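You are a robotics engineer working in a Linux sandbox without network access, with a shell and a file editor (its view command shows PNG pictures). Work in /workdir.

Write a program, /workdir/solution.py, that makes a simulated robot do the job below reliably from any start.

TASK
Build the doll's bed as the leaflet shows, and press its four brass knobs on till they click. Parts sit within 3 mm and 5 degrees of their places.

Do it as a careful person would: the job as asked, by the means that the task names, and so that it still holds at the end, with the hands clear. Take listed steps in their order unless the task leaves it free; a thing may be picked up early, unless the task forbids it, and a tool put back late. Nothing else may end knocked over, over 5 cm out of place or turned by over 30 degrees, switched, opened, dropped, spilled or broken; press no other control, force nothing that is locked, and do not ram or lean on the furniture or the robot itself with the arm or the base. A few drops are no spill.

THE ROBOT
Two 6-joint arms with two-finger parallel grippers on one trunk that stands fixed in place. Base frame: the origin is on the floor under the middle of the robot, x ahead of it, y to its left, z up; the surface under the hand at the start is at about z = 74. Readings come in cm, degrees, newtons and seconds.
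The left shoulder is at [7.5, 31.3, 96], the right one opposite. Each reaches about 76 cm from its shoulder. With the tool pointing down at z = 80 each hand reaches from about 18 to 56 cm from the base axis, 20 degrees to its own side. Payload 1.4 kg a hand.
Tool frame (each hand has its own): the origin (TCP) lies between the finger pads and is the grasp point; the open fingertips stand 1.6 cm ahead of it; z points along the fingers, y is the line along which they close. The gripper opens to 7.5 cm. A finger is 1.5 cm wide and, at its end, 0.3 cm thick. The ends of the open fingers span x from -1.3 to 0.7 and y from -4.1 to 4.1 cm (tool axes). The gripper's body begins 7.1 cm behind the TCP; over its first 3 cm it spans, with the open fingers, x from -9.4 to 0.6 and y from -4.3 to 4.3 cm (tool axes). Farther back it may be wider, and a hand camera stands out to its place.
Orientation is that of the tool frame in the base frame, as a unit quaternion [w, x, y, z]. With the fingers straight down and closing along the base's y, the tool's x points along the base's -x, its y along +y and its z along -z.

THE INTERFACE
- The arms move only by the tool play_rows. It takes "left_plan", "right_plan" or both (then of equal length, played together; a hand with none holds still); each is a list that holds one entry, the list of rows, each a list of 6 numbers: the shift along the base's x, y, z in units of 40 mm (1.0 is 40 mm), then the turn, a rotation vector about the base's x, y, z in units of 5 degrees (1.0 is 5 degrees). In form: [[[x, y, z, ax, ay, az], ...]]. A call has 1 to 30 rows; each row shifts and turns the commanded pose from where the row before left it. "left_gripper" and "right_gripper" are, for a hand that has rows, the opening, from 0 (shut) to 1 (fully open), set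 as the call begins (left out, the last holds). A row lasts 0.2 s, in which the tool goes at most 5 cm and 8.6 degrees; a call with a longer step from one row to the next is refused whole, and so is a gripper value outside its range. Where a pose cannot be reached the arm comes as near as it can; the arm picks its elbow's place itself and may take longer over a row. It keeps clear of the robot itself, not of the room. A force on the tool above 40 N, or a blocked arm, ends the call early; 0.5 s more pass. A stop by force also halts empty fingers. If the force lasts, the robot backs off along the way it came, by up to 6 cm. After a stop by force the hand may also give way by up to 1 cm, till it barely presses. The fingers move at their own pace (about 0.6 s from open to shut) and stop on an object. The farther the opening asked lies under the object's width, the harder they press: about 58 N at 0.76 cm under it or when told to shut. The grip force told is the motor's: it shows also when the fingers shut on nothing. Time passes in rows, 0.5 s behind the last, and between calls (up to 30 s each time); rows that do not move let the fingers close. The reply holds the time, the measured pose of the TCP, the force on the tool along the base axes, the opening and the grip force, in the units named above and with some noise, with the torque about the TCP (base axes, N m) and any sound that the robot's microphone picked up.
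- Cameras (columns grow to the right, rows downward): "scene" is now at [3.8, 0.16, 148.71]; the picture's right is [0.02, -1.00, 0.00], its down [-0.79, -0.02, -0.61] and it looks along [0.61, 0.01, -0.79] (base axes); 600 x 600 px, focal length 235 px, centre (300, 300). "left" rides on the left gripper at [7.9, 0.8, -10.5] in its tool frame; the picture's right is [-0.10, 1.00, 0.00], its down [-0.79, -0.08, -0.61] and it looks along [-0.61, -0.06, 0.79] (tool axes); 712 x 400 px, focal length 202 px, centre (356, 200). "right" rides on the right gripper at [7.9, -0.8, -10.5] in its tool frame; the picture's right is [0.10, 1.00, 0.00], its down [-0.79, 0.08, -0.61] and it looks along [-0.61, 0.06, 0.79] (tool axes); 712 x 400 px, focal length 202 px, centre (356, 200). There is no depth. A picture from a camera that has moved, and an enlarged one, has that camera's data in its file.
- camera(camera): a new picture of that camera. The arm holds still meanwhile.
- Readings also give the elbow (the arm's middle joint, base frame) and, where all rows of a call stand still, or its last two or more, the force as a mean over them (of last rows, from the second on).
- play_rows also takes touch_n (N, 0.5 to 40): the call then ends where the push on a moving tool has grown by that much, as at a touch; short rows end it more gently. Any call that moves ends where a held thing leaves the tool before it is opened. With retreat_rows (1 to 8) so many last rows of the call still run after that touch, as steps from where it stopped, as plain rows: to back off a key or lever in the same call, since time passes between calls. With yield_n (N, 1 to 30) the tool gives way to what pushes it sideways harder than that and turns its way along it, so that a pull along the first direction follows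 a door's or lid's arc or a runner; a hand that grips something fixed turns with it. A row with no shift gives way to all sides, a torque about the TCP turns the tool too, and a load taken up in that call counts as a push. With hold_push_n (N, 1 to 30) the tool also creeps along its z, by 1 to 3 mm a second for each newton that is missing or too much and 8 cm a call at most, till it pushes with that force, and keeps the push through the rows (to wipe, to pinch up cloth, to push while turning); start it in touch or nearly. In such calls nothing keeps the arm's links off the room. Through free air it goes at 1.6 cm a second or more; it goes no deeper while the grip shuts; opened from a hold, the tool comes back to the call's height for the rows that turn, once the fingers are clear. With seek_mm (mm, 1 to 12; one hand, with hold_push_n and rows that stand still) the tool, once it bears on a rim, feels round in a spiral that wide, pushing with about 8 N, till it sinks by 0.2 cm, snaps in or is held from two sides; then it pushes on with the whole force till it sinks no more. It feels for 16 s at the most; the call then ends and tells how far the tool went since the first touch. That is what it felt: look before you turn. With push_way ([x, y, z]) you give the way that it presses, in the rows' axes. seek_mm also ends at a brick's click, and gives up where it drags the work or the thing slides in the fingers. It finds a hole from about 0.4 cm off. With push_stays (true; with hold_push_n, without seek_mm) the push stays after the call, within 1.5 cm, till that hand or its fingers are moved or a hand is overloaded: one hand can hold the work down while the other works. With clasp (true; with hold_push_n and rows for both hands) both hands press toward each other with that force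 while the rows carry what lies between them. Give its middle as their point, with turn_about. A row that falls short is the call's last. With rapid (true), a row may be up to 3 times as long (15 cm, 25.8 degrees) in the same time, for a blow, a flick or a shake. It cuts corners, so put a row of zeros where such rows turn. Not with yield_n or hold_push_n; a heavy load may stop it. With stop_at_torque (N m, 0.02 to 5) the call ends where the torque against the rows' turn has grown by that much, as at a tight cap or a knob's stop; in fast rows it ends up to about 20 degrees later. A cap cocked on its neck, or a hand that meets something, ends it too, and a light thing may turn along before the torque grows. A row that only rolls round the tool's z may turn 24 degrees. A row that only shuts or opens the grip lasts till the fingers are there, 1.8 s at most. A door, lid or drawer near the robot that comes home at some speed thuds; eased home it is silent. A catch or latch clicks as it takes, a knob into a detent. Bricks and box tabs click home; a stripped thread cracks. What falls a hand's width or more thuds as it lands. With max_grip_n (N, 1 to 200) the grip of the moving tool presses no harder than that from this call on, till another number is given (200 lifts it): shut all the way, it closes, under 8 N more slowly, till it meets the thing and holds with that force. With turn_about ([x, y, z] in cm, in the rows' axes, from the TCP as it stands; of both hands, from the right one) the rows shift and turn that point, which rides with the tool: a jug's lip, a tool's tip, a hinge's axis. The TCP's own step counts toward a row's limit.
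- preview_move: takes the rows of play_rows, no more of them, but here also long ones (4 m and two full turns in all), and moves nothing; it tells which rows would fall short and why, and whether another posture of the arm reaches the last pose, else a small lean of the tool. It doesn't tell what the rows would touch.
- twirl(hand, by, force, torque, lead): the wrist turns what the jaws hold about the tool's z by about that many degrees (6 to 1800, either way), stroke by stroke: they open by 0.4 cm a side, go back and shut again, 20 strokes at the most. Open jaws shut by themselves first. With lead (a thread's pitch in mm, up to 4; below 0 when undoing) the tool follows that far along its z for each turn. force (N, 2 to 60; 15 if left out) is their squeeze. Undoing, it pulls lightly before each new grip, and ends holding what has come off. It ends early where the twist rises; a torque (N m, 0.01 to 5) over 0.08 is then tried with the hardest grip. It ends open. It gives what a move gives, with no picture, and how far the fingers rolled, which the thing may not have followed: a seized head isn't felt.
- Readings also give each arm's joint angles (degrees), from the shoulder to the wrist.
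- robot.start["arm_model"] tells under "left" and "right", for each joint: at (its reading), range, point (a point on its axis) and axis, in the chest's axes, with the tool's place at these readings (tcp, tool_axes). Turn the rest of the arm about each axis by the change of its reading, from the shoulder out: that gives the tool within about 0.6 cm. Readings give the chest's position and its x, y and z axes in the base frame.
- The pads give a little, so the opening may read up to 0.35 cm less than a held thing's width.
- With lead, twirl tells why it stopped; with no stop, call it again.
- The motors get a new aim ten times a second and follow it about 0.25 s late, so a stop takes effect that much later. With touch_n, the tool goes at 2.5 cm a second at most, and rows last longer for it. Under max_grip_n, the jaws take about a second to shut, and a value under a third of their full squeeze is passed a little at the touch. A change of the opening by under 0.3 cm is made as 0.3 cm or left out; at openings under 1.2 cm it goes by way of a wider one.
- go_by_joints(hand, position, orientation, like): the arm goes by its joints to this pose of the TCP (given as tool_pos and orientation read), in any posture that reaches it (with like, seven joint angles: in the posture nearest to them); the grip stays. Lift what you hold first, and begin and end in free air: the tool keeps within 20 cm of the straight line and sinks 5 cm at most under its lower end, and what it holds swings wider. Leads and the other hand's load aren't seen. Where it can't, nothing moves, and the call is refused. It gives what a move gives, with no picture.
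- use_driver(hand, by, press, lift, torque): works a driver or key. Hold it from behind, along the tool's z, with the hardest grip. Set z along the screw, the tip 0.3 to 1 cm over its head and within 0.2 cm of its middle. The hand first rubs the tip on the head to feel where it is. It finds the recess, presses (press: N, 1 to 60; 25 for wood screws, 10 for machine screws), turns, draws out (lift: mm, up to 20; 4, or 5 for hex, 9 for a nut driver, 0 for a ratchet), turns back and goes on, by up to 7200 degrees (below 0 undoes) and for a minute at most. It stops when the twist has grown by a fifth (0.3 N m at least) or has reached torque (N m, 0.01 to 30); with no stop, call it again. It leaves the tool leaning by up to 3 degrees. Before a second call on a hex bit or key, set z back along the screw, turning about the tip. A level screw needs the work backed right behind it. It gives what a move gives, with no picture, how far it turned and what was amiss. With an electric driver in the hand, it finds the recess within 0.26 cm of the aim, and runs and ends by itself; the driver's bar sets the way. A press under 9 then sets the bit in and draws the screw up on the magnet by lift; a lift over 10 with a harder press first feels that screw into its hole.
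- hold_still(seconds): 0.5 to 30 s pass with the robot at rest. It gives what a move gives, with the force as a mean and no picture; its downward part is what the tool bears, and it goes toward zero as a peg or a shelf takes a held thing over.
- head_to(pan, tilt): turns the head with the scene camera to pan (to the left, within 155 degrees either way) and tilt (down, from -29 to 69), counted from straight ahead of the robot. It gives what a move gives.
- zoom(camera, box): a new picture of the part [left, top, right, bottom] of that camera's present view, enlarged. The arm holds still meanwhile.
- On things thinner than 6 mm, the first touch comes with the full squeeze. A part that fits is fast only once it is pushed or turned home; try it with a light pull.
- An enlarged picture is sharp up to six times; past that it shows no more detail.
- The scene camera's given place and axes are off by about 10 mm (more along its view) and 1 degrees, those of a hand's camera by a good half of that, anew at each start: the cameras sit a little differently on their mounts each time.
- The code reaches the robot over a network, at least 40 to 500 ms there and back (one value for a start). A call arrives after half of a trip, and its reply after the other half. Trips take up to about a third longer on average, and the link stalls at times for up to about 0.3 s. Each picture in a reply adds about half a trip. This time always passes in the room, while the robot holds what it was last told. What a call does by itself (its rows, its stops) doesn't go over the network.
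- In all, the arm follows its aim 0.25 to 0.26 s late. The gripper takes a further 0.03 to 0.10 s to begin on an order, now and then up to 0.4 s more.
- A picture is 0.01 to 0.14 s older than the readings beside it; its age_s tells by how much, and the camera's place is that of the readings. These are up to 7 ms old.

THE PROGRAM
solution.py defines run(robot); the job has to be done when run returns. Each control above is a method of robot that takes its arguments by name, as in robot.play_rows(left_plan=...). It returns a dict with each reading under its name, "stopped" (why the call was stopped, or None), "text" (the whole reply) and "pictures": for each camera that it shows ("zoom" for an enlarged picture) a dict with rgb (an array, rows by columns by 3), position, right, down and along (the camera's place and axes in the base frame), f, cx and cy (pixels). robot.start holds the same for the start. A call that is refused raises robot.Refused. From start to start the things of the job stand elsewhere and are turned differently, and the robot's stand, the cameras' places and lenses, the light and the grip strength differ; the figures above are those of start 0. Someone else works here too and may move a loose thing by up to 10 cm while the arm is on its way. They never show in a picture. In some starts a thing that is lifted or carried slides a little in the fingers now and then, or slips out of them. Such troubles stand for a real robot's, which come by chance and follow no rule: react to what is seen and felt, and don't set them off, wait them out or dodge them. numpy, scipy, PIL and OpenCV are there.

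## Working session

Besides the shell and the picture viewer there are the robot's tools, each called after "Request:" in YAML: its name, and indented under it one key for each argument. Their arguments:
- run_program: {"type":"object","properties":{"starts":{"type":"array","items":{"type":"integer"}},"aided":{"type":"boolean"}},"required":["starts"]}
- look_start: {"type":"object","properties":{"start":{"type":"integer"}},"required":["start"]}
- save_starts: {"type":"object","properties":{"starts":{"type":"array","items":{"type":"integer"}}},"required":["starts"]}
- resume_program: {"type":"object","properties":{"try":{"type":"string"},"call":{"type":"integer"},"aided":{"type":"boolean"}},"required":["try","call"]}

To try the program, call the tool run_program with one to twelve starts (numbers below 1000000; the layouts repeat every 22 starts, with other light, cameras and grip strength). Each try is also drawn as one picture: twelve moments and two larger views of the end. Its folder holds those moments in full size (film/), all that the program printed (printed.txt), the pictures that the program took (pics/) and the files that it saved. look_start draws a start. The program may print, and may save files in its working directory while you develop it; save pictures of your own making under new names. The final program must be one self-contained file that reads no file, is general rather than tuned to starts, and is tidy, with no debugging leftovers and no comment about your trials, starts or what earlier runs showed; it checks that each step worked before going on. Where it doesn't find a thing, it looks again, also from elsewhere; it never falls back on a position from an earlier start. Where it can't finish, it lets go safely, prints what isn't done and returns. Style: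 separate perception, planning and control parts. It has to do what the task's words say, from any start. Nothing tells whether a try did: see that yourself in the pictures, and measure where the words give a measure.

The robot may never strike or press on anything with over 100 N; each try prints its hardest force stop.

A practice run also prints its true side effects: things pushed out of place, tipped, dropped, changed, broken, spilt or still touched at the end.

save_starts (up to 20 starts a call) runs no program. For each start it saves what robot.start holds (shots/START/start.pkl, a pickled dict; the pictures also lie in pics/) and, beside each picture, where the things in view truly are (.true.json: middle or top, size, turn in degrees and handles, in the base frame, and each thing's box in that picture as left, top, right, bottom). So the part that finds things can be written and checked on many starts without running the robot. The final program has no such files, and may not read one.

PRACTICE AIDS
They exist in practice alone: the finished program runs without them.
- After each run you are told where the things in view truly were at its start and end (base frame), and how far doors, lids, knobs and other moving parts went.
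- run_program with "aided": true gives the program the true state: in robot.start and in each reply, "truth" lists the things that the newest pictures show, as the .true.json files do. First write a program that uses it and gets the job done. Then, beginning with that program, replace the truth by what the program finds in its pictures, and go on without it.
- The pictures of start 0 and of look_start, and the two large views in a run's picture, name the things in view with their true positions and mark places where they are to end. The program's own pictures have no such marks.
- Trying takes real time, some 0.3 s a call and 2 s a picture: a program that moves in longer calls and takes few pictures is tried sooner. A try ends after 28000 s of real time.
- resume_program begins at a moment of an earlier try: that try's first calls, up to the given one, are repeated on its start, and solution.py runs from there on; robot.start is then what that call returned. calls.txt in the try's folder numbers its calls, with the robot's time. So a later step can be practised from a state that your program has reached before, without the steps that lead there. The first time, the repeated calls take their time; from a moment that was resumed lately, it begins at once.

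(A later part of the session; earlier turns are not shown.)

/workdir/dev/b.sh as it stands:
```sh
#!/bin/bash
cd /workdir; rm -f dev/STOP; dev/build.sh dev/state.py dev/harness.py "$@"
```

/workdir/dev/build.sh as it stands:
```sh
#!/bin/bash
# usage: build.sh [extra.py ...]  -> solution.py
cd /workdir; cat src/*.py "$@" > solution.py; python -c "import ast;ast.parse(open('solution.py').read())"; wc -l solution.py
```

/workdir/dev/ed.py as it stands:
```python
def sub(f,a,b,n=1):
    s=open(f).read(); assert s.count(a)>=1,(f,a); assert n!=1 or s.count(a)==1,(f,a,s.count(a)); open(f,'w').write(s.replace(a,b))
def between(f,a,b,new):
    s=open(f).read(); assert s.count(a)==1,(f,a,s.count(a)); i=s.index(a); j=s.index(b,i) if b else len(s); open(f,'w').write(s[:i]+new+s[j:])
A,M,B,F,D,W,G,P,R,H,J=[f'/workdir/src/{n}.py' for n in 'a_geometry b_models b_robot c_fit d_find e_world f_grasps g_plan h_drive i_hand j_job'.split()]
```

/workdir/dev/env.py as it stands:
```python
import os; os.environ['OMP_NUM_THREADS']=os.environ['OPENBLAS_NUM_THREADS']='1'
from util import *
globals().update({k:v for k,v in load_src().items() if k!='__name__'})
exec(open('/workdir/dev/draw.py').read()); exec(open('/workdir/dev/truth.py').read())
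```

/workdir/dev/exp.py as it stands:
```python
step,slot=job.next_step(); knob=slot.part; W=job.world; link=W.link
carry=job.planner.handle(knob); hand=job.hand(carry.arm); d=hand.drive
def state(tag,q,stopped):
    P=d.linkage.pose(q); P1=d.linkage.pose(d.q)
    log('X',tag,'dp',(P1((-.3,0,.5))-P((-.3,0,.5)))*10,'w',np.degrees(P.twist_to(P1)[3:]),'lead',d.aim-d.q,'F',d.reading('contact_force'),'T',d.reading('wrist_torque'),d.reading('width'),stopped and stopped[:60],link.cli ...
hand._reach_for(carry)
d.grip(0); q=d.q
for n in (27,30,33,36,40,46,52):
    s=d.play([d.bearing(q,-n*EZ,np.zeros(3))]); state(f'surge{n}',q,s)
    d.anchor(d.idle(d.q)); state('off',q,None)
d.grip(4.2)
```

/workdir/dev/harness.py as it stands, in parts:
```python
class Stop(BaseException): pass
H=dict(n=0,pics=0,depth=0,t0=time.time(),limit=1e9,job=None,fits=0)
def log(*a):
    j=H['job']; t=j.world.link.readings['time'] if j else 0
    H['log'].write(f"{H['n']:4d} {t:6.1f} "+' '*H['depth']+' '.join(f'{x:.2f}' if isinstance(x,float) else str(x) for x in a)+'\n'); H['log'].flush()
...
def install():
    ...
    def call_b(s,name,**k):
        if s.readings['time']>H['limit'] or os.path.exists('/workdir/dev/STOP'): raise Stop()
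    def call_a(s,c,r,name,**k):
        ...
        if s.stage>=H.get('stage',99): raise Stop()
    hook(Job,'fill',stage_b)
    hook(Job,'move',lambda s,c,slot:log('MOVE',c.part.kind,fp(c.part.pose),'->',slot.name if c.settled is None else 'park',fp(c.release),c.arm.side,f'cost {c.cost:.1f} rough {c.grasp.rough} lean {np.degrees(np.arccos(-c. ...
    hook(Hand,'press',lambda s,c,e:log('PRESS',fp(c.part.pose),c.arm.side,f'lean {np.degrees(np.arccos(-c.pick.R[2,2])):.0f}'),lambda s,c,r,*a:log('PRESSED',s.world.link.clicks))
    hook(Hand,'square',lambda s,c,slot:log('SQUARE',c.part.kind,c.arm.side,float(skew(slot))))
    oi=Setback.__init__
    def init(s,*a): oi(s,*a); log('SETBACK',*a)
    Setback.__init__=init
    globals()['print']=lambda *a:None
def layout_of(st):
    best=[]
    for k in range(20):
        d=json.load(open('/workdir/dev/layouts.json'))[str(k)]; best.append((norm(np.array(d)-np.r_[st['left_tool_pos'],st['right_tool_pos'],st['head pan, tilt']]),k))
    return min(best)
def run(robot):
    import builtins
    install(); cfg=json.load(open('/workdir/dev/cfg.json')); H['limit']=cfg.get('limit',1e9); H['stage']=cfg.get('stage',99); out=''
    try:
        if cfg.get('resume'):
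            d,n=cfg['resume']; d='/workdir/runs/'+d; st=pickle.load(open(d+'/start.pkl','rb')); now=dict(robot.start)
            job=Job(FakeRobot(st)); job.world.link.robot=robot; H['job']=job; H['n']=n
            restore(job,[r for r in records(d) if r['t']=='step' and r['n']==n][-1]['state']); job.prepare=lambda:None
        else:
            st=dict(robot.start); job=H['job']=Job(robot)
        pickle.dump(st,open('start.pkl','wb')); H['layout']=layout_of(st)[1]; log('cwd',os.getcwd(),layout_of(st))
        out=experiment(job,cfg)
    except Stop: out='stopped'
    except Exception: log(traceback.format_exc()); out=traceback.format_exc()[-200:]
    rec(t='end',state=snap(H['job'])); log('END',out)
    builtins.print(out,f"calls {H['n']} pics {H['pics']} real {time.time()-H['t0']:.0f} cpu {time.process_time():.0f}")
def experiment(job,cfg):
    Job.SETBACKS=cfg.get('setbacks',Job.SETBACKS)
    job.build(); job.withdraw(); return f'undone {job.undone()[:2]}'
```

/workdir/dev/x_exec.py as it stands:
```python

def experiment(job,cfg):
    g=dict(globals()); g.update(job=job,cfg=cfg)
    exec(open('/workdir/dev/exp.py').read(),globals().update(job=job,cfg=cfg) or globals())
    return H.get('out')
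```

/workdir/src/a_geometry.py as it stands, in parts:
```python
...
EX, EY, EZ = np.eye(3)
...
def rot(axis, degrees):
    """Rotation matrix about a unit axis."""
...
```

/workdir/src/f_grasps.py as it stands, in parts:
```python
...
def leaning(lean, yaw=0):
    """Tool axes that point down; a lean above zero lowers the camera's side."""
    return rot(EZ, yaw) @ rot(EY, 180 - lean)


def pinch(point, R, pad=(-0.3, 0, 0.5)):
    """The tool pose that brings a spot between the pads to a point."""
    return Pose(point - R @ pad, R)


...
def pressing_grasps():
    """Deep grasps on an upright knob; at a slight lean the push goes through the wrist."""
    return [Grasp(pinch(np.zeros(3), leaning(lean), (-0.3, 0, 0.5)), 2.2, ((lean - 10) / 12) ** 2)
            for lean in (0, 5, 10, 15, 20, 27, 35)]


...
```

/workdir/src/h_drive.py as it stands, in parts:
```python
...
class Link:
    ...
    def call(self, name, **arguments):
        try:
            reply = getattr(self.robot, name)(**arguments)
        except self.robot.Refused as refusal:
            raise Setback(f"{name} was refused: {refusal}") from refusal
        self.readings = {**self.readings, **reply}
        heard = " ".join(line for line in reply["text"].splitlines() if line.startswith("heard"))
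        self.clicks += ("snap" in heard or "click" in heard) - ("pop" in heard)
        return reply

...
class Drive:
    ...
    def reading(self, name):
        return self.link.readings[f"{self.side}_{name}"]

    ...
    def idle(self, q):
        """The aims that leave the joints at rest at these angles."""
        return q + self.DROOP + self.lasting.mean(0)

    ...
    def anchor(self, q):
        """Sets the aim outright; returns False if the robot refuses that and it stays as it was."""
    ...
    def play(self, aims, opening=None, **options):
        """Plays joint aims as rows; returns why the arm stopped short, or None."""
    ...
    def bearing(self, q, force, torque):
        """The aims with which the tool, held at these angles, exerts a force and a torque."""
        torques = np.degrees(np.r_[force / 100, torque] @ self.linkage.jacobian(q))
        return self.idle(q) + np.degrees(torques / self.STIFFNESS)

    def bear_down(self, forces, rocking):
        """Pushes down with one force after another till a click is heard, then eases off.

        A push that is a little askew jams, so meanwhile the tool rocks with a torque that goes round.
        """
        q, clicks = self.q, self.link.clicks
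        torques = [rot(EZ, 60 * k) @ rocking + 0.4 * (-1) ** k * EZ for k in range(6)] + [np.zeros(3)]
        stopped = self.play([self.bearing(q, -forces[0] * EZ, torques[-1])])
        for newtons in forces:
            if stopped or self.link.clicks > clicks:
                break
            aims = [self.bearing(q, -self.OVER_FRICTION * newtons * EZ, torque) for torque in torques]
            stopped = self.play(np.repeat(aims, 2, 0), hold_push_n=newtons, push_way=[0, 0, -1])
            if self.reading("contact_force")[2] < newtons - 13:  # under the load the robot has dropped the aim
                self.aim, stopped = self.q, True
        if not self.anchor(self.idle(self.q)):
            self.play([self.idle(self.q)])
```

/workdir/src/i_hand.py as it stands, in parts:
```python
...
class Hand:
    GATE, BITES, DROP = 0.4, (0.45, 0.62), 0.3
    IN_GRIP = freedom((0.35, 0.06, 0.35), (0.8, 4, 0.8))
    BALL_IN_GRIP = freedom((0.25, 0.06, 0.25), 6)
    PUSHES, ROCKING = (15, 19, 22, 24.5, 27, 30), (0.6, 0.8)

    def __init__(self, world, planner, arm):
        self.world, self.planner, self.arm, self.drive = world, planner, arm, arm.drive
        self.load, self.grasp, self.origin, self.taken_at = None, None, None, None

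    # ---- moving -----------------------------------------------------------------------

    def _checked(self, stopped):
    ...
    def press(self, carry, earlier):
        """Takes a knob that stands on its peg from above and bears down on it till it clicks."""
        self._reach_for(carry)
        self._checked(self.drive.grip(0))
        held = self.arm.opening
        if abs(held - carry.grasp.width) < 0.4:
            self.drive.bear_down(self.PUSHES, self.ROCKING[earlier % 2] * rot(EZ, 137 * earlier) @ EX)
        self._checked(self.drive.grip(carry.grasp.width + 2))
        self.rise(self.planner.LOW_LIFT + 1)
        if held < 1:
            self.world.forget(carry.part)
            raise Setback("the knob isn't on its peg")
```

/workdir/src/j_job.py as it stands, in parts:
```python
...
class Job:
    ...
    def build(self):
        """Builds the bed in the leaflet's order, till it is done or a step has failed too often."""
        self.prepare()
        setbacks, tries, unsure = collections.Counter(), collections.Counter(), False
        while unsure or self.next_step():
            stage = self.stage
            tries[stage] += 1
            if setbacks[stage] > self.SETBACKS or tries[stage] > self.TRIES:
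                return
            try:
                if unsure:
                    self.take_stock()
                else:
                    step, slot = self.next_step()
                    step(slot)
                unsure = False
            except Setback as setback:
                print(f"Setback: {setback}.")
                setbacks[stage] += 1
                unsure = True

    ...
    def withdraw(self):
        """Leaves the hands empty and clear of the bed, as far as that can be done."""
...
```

```bash
cd /workdir && cp -r src bak/src_1120 && python - <<'EOF'
import sys; sys.path.insert(0,'dev')
from ed import *
between(R,'    def bear_down(self',None,'''    def _push(self, aims, newtons, **options):
        """Plays the aims of a push; returns whether the robot has given it up."""
        stopped = self.play(aims, **options)
        if self.reading("contact_force")[2] < newtons - 13:  # under the load the robot has dropped the aim
            self.aim, stopped = self.q, True
        return bool(stopped)

    def _ease_off(self):
        if not self.anchor(self.idle(self.q)):
            self.play([self.idle(self.q)])

    def bear_down(self, forces, surges, rocking):
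        """Pushes down with one force after another till a click is heard, then eases off.

        A push that is a little askew jams, so meanwhile the tool rocks with a torque that goes round.
        The arm keeps up the greatest forces only for a moment, so those come last, as single surges.
        """
        q, clicks = self.q, self.link.clicks
        torques = [rot(EZ, 60 * k) @ rocking + 0.4 * (-1) ** k * EZ for k in range(6)] + [np.zeros(3)]
        stopped = self.play([self.bearing(q, -forces[0] * EZ, torques[-1])])
        for newtons in forces:
            if stopped or self.link.clicks > clicks:
                break
            aims = [self.bearing(q, -self.OVER_FRICTION * newtons * EZ, torque) for torque in torques]
            stopped = self._push(np.repeat(aims, 2, 0), newtons, hold_push_n=newtons, push_way=[0, 0, -1])
        for newtons in surges:
            if self.link.clicks > clicks:
                break
            self._ease_off()
            self._push([self.bearing(q, -newtons * EZ, torques[-1])], newtons)
        self._ease_off()
''')
sub(R,'''("snap" in heard or "click" in heard) - ("pop" in heard)''','''heard.count("snap") + heard.count("click") - heard.count("pop")''')
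sub(H,'''    PUSHES, ROCKING = (15, 19, 22, 24.5, 27, 30), (0.6, 0.8)''','''    PUSHES, SURGES, ROCKING = (15, 19, 22, 24.5, 27, 30), (35, 42), (0.6, 0.8)''')
sub(H,'''self.drive.bear_down(self.PUSHES, self.ROCKING''','''self.drive.bear_down(self.PUSHES, self.SURGES, self.ROCKING''')
EOF
tail -42 src/h_drive.py | head -20; grep -n "bear_down" src/*.py
echo '{"resume":["035_start89",837],"limit":2800}' > dev/cfg.json; bash dev/b.sh
```

```text
        path = [a + share * (b - a) for a, b in legs for share in eased(self._rows_needed(a, b) / 0.62)]
        stopped = self.follow(path, opening)
        if not stopped:
            self.refresh()
        return stopped

    def bearing(self, q, force, torque):
        """The aims with which the tool, held at these angles, exerts a force and a torque."""
        torques = np.degrees(np.r_[force / 100, torque] @ self.linkage.jacobian(q))
        return self.idle(q) + np.degrees(torques / self.STIFFNESS)

    def _push(self, aims, newtons, **options):
        """Plays the aims of a push; returns whether the robot has given it up."""
        stopped = self.play(aims, **options)
        if self.reading("contact_force")[2] < newtons - 13:  # under the load the robot has dropped the aim
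            self.aim, stopped = self.q, True
        return bool(stopped)

    def _ease_off(self):
        if not self.anchor(self.idle(self.q)):
src/h_drive.py:179:    def bear_down(self, forces, surges, rocking):
src/i_hand.py:410:            self.drive.bear_down(self.PUSHES, self.SURGES, self.ROCKING[earlier % 2] * rot(EZ, 137 * earlier) @ EX)
3361 solution.py
```

Request:
resume_program:
  try: "035_start89"
  call: 837

```text
start 89: the program ran to its end; ended at 1758 s after 248 calls; force stops 0; side effects: none; picture: runs/041_start89/film.png
truly, at the start (base frame, cm): short bed end middle [60.4, -25.1, 81.5], turned -85.0 degrees; side rail middle [52.5, 15.5, 76.4], turned 0.0 degrees; side rail middle [52.5, 20.2, 76.4], turned 0.0 degrees; bed slat middle [37.3, 31.8, 75.6], turned -112.0 degrees; bed slat middle [44.7, 31.0, 75.6], turned -90.0 degrees; bed slat middle [49.9, 31.0, 75.6], turned -90.0 degrees; bed slat middle [55.1, 31.0, 75.6], turned -90.0 degrees; bed slat middle [67.7, 29.1, 75.6], turned 85.0 degrees; tall heart panel middle [53.5, -41.0, 81.0], turned -90.0 degrees; short heart panel middle [53.5, -36.0, 78.5], turned -90.0 degrees; bed knob middle [41.4, -14.7, 76.0], turned 25.0 degrees; bed knob middle [34.4, -41.1, 75.1], turned 84.0 degrees; bed knob middle [56.9, -16.8, 76.0], turned 53.0 degrees; bed knob middle [44.5, -28.5, 76.0], turned 48.0 degrees; panel holder middle [53.5, -38.5, 76.3], turned -90.0 degrees
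truly, at the end (base frame, cm): short bed end middle [46.7, -18.7, 81.5], turned -88.0 degrees; side rail middle [40.6, -5.4, 80.9], turned -88.0 degrees; side rail middle [52.2, -5.1, 80.9], turned 91.0 degrees; bed slat middle [46.2, 4.4, 82.0], turned -178.0 degrees; bed slat middle [46.2, -0.4, 82.0], turned -178.0 degrees; bed slat middle [46.5, -10.0, 82.0], turned -178.0 degrees; bed slat middle [46.6, -14.8, 82.0], turned -178.0 degrees; bed slat middle [46.3, -5.2, 82.0], turned 2.0 degrees; tall heart panel middle [46.1, 8.2, 87.9], turned -88.0 degrees; short heart panel middle [46.8, -18.7, 85.4], turned -88.0 degrees; bed knob middle [55.2, -18.5, 88.8], turned -98.0 degrees; bed knob middle [38.2, -19.0, 88.8], turned -151.0 degrees; bed knob middle [54.6, 8.5, 92.8], turned -158.0 degrees; bed knob middle [37.6, 8.0, 92.8], turned 154.0 degrees
undone [] calls 1085 pics 108 real 612 cpu 49
```

```bash
cd /workdir; python dev/press2.py '041_*' | cut -c1-300; grep -E "SETBACK|END|heard" runs/041*/log.txt | cut -c1-200
```

```text
89 far tall l35 15:(-3,-2,-6|0.1,0.8) 19:(-5,-1,-9|0.2,1.3) 22:(-6,-2,-15|-0.2,1.9)S off:(-0,-2,-3|-0.9,-0.1) 
89 far short r21 15:(-2,0,-3|0.2,0.5) 19:(-2,0,-3|0.3,0.6) 22:(-4,0,-5|0.3,1.1) 24.50:(-5,0,-9|0.3,1.6) 27:(-0,1,-2|0.7,0.2)B 0:(-0,1,-1|0.7,0.2)B 0:(-1,1,-2|0.7,0.2)B off:(-0,1,-1|0.6,-0.1) 
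89 far short r20 15:(-2,-0,-4|0.2,0.6)S off:(-0,-0,-2|0.1,0.1) 
89 near tall l10 15:(-1,-0,-3|0.1,0.5)S off:(-0,-0,-1|-0.0,0.2) 
89 near short r10 15:(-0,0,-2|-0.2,-0.1)S off:(0,0,-1|-0.2,-0.2) 
 852 1363.0     !! play_rows None heard: snap
 942 1515.0     !! play_rows None heard: snap
 998 1609.6     !! play_rows None heard: snap
1078 1747.1     !! play_rows None heard: snap
1085 1758.2 END undone []
```

```bash
cd /workdir && grep -H "left the fingers" runs/0{13,14,17,19,22,24,25,26,27,35}_*/log.txt 2>/dev/null | sed 's#runs/##; s#/log.txt:##' | awk '{print $1,$2,$3,$6,$7}' | while read r n t a b; do echo "$r $n $t $a $b :: $(grep ' END ' runs/$r/log.txt | cut -c1-110)"; done; ls runs | sed 's/_.*//' | uniq -c | tr '\n' ' '
```

```text
013_start8 79 156.6 tall end ::  256  334.7 END undone ["the near rail isn't in", "the slat 5 isn't in"]
014_start10 111 210.0 knob left ::  730 1175.7 END undone ["the slat 2 isn't in", "the slat 3 isn't in"]
019_start121189 1983.6 SETBACK left the :: 
019_start15 95 202.4 tall end :: 1228 1447.0 END undone []
019_start41374 1328.3 SETBACK left the :: 
025_start46 60 121.8 knob left ::  913 1174.6 END undone []
025_start471111 1490.4 SETBACK left the :: 
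025_start471207 1627.2 SETBACK left the :: 
026_start55 44 90.2 knob left ::  999 1314.0 END undone []
026_start55 72 144.9 knob left ::  999 1314.0 END undone []
026_start60 81 177.2 short end :: 1157 1927.3 END undone ["the far knob of the tall end hasn't clicked"]
027_start49 232 393.3 rail left :: 1024 1554.8 END undone []
027_start681026 1290.8 SETBACK left the :: 
027_start72 80 182.2 tall end :: 1159 1568.4 END undone ["the tall panel isn't in", "the short panel isn't in"]
035_start90 73 164.2 tall end :: 1131 1700.0 END undone []
035_start90 404 661.8 slat left :: 1131 1700.0 END undone []
035_start97 171 288.1 rail left ::  963 1458.4 END undone []
035_start97 183 311.3 rail left ::  963 1458.4 END undone []
      1 002       1 003       1 004       1 005       1 006       4 007       2 008      10 009       1 010      12 011      12 012       8 013      12 014       1 015       1 016       1 017       4 018       8 019       1 020       1 021       4 022       1 023       1 024      12 025      12 026      12 027       1 028       1 029       1 030       1 031       1 032       1 033       1 034      12 035       1 036       1 037       1 038       1 039       1 040       1 041 grep: runs/019_start121189/log.txt: No such file or directory
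grep: runs/019_start41374/log.txt: No such file or directory
grep: runs/025_start471111/log.txt: No such file or directory
grep: runs/025_start471207/log.txt: No such file or directory
grep: runs/027_start681026/log.txt: No such file or directory
```

```bash
cd /workdir && for s in 94 98 102 104; do echo == $s; grep -E "SETBACK|FORGET|found|----|MOVE|inspect|SURVEY" runs/035_start$s/log.txt | grep -B9 -A7 "no knob was" | cut -c1-190; done
```

```text
== 94
 800 1138.2   MOVE knob (36.51,-22.04,76.00 y-49.0 t90.0) -> park (32.30,-25.50,76.20 y54.7 t90.0) right cost 4.1 rough False lean 30
 803 1145.2    inspect True knob (36.49,-22.12,76.00 y-48.1 t89.9) moved 0.09,1 T[37.9, -20.6, 76.0] y133.0 t90 d[1.19 1.32 0.  ]
 811 1161.5  ---- fill near knob of the tall end
 811 1161.5   MOVE knob (32.30,-25.50,76.00 y9.7 t90.0) -> near knob of the tall end (32.32,14.13,93.16 y60.4 t0.0) right cost 1.2 rough False lean 30
 815 1171.7    inspect True knob (31.84,-25.78,76.00 y8.8 t91.2) moved 0.53,2 T[33.1, -24.3, 76.0] y-170.0 t90 d[ 1.31  1.18 -0.01]
 852 1214.4 ---- press near knob of the tall end
 868 1241.2  ---- fill near knob of the short end
 868 1241.2   FORGET knob (28.32,-34.67,74.83 y37.5 t88.3)
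 874 1252.4   found ['knob(27.66,-32.82,75.33 y-145.1 t81.5)']
 874 1252.4   SETBACK no knob was within reach
 874 1252.4 ---- take_stock
 875 1256.2  SURVEY
 879 1256.2  ---- fill near knob of the short end
 879 1256.2   MOVE knob (27.67,-32.99,75.33 y-140.8 t81.5) -> park (32.52,-32.48,76.20 y58.2 t90.0) right cost 4.1 rough False lean 10
 883 1262.4    inspect True knob (28.28,-33.77,75.17 y36.0 t89.8) moved 1.00,171 T[29.5, -32.4, 75.1] y127.0 t90 d[ 1.4   1.12 -0.07]
 883 1262.4  ---- fill near knob of the short end
 883 1262.4   MOVE knob (28.28,-33.77,75.17 y36.0 t89.8) -> park (31.75,-24.83,76.20 y168.3 t90.0) right cost 6.6 rough False lean 18
== 98
 705 1015.8   MOVE knob (62.53,-27.92,76.00 y175.6 t91.1) -> park (36.27,-39.09,76.20 y-6.5 t90.0) right cost 6.0 rough False lean 15
 708 1024.8    inspect True knob (62.51,-27.91,76.00 y175.8 t91.6) moved 0.02,1 T[61.8, -27.6, 76.0] y177.0 t90 d[-0.69  0.61 -0.01]
 720 1049.2  ---- fill near knob of the tall end
 720 1049.2   MOVE knob (36.27,-39.09,76.00 y-51.5 t90.0) -> near knob of the tall end (33.55,1.49,93.16 y164.3 t0.0) right cost 0.9 rough False lean 30
 723 1051.7    inspect True knob (36.17,-39.16,76.00 y-49.7 t89.9) moved 0.12,2 T[35.9, -38.7, 76.0] y131.0 t90 d[-0.5   0.27  0.  ]
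 757 1093.6 ---- press near knob of the tall end
 774 1127.8  ---- fill near knob of the short end
 774 1127.8   FORGET knob (31.27,-7.43,74.50 y81.1 t93.0)
 776 1133.4   found ['knob(30.84,-7.42,75.08 y90.3 t80.6)']
 776 1133.4   SETBACK no knob was within reach
 776 1133.4 ---- take_stock
 777 1137.1  SURVEY
 781 1137.1  ---- fill near knob of the short end
 781 1137.1   MOVE knob (30.90,-7.36,75.08 y84.3 t80.6) -> park (33.99,10.13,76.20 y-0.8 t90.0) left cost 7.6 rough False lean 20
 786 1150.3    inspect True knob (30.80,-7.29,75.06 y84.1 t85.4) moved 0.12,5 T[29.6, -7.1, 75.1] y-100.0 t86 d[-0.91  0.15  0.06]
 801 1184.4  ---- fill near knob of the short end
 801 1184.4   MOVE knob (33.99,10.13,76.00 y-45.8 t90.0) -> near knob of the short end (33.40,-25.71,89.16 y-106.0 t0.0) right cost 0.8 rough False lean 15
== 102
 870 1334.3    inspect True knob (56.60,-37.63,75.10 y82.0 t89.9) moved 0.03,1 T[58.0, -38.1, 75.1] y81.0 t90 d[ 1.69 -0.52  0.  ]
 878 1351.3  ---- fill near knob of the tall end
 878 1351.3   MOVE knob (38.37,-19.55,76.00 y98.5 t90.0) -> near knob of the tall end (35.79,16.22,93.16 y61.9 t0.0) right cost 1.6 rough False lean 0
 881 1353.4    inspect True knob (37.86,-19.55,76.00 y98.8 t82.2) moved 0.51,8 T[39.4, -20.1, 76.0] y88.0 t83 d[ 1.84 -0.51  0.04]
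 921 1401.0 ---- press near knob of the tall end
 938 1432.7 ---- square short end
 974 1478.9  ---- fill near knob of the short end
 974 1478.9   FORGET knob (36.08,-31.75,75.03 y-30.9 t85.6)
 978 1490.5   found ['knob(35.90,-30.12,75.97 y163.1 t78.9)']
 978 1490.5   SETBACK no knob was within reach
 978 1490.5 ---- take_stock
 979 1494.5  SURVEY
 983 1494.5  ---- fill near knob of the short end
 983 1494.5   MOVE knob (35.90,-30.12,75.97 y163.1 t78.9) -> near knob of the short end (36.41,-10.70,89.16 y30.8 t0.0) right cost 1.5 rough False lean 19
 986 1502.0    inspect True knob (35.78,-31.16,76.00 y-27.7 t90.4) moved 1.05,166 T[37.7, -31.3, 76.0] y153.0 t90 d[ 1.78 -0.4  -0.  ]
 986 1502.0  ---- fill near knob of the short end
 986 1502.0   MOVE knob (35.78,-31.16,76.00 y-27.7 t90.4) -> near knob of the short end (36.41,-10.70,89.16 y30.8 t0.0) right cost 0.8 rough False lean 30
== 104
 852 1208.5  ---- fill far knob of the short end
 852 1208.5   MOVE knob (33.44,-56.46,76.00 y135.7 t90.0) -> far knob of the short end (50.28,-30.25,89.16 y29.0 t0.0) right cost 1.3 rough False lean 15
 856 1215.8    inspect True knob (33.48,-56.28,76.00 y140.1 t81.9) moved 0.18,9 T[33.2, -56.1, 76.0] y164.0 t80 d[-0.09  0.41  0.04]
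 891 1259.2 ---- press far knob of the short end
 910 1299.0  ---- fill near knob of the tall end
 910 1299.0   MOVE knob (33.08,-51.00,76.00 y-43.9 t90.0) -> near knob of the tall end (33.65,-2.87,93.16 y44.5 t0.0) right cost 0.8 rough False lean 30
 914 1309.1    inspect True knob (33.16,-51.31,76.00 y-41.6 t91.5) moved 0.31,3 T[33.1, -50.7, 76.0] y139.0 t90 d[-0.25  0.38 -0.01]
 953 1357.2 ---- press near knob of the tall end
 972 1392.3  ---- fill near knob of the short end
 986 1425.3   SETBACK no knob was within reach
 986 1425.3 ---- take_stock
 987 1429.5  SURVEY
 991 1429.5   found ['knob(45.16,-62.40,76.00 y-14.2 t91.0)']
 991 1429.5  ---- fill near knob of the short end
 991 1429.5   MOVE knob (45.16,-62.40,76.00 y-14.2 t91.0) -> park (34.18,-52.18,76.20 y-13.1 t90.0) right cost 3.9 rough False lean 14
 994 1437.2    inspect True knob (45.13,-62.38,76.00 y-14.8 t89.3) moved 0.03,2 T[45.1, -61.6, 76.0] y165.0 t90 d[-0.11  0.49  0.  ]
1003 1458.2  ---- fill near knob of the short end
```

```bash
cd /workdir && python - <<'EOF'
import sys; sys.path.insert(0,'dev')
from ed import *
sub(G,'''pinch(np.zeros(3), leaning(lean), (-0.3, 0, 0.5)), 2.2, ((lean - 10)''','''pinch(np.zeros(3), leaning(lean), (-0.3, 0, 0.7)), 2.2, ((lean - 10)''')
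sub(J,'''                unsure = False
            except Setback as setback:''','''                unsure = False
            except (Setback, ValueError) as setback:''')
sub(J,'''        job.build()
    except Setback as setback:
        print(f"Setback: {setback}.")
    job.withdraw()''','''        job.build()
    except Exception as trouble:  # whatever it was, the hands still have to let go
        print(f"Stopped: {trouble}.")
    job.withdraw()''')
s=open('dev/harness.py').read()
s=s.replace("if s.readings['time']>H['limit'] or os.path.exists('/workdir/dev/STOP'): raise Stop()","if s.readings['time']>H['limit']: raise Stop()")
s=s.replace("""    globals()['print']=lambda *a:None
""","""    import sys
    def pr(*a):
        e=sys.exc_info()[1]
        if e is not None and not isinstance(e,Setback): log('EXC',traceback.format_exc())
    globals()['print']=pr
""")
s=s.replace("cfg=json.load(open('/workdir/dev/cfg.json'))","cfg=CFG")
s=s.replace("H['layout']=layout_of(st)[1]; log('cwd',os.getcwd(),layout_of(st))","log('cwd',os.getcwd())")
a=s.index('def layout_of'); b=s.index('def run(robot)'); s=s[:a]+s[b:]
open('dev/harness.py','w').write(s)
open('dev/b.sh','w').write('''#!/bin/bash
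cd /workdir; echo "CFG=$(cat dev/cfg.json)" > /tmp/cfg.py; dev/build.sh dev/state.py /tmp/cfg.py dev/harness.py "$@"
''')
EOF
grep -n "layout_of\|H\['layout'\]" dev/*.py | head; echo '{"setbacks":7,"limit":3000}' > dev/cfg.json; bash dev/b.sh; timeout 500 python dev/mock.py 3 2>&1 | tail -3
```

```text
3361 solution.py
undone [] calls 749 pics 402 real 21 cpu 22
```

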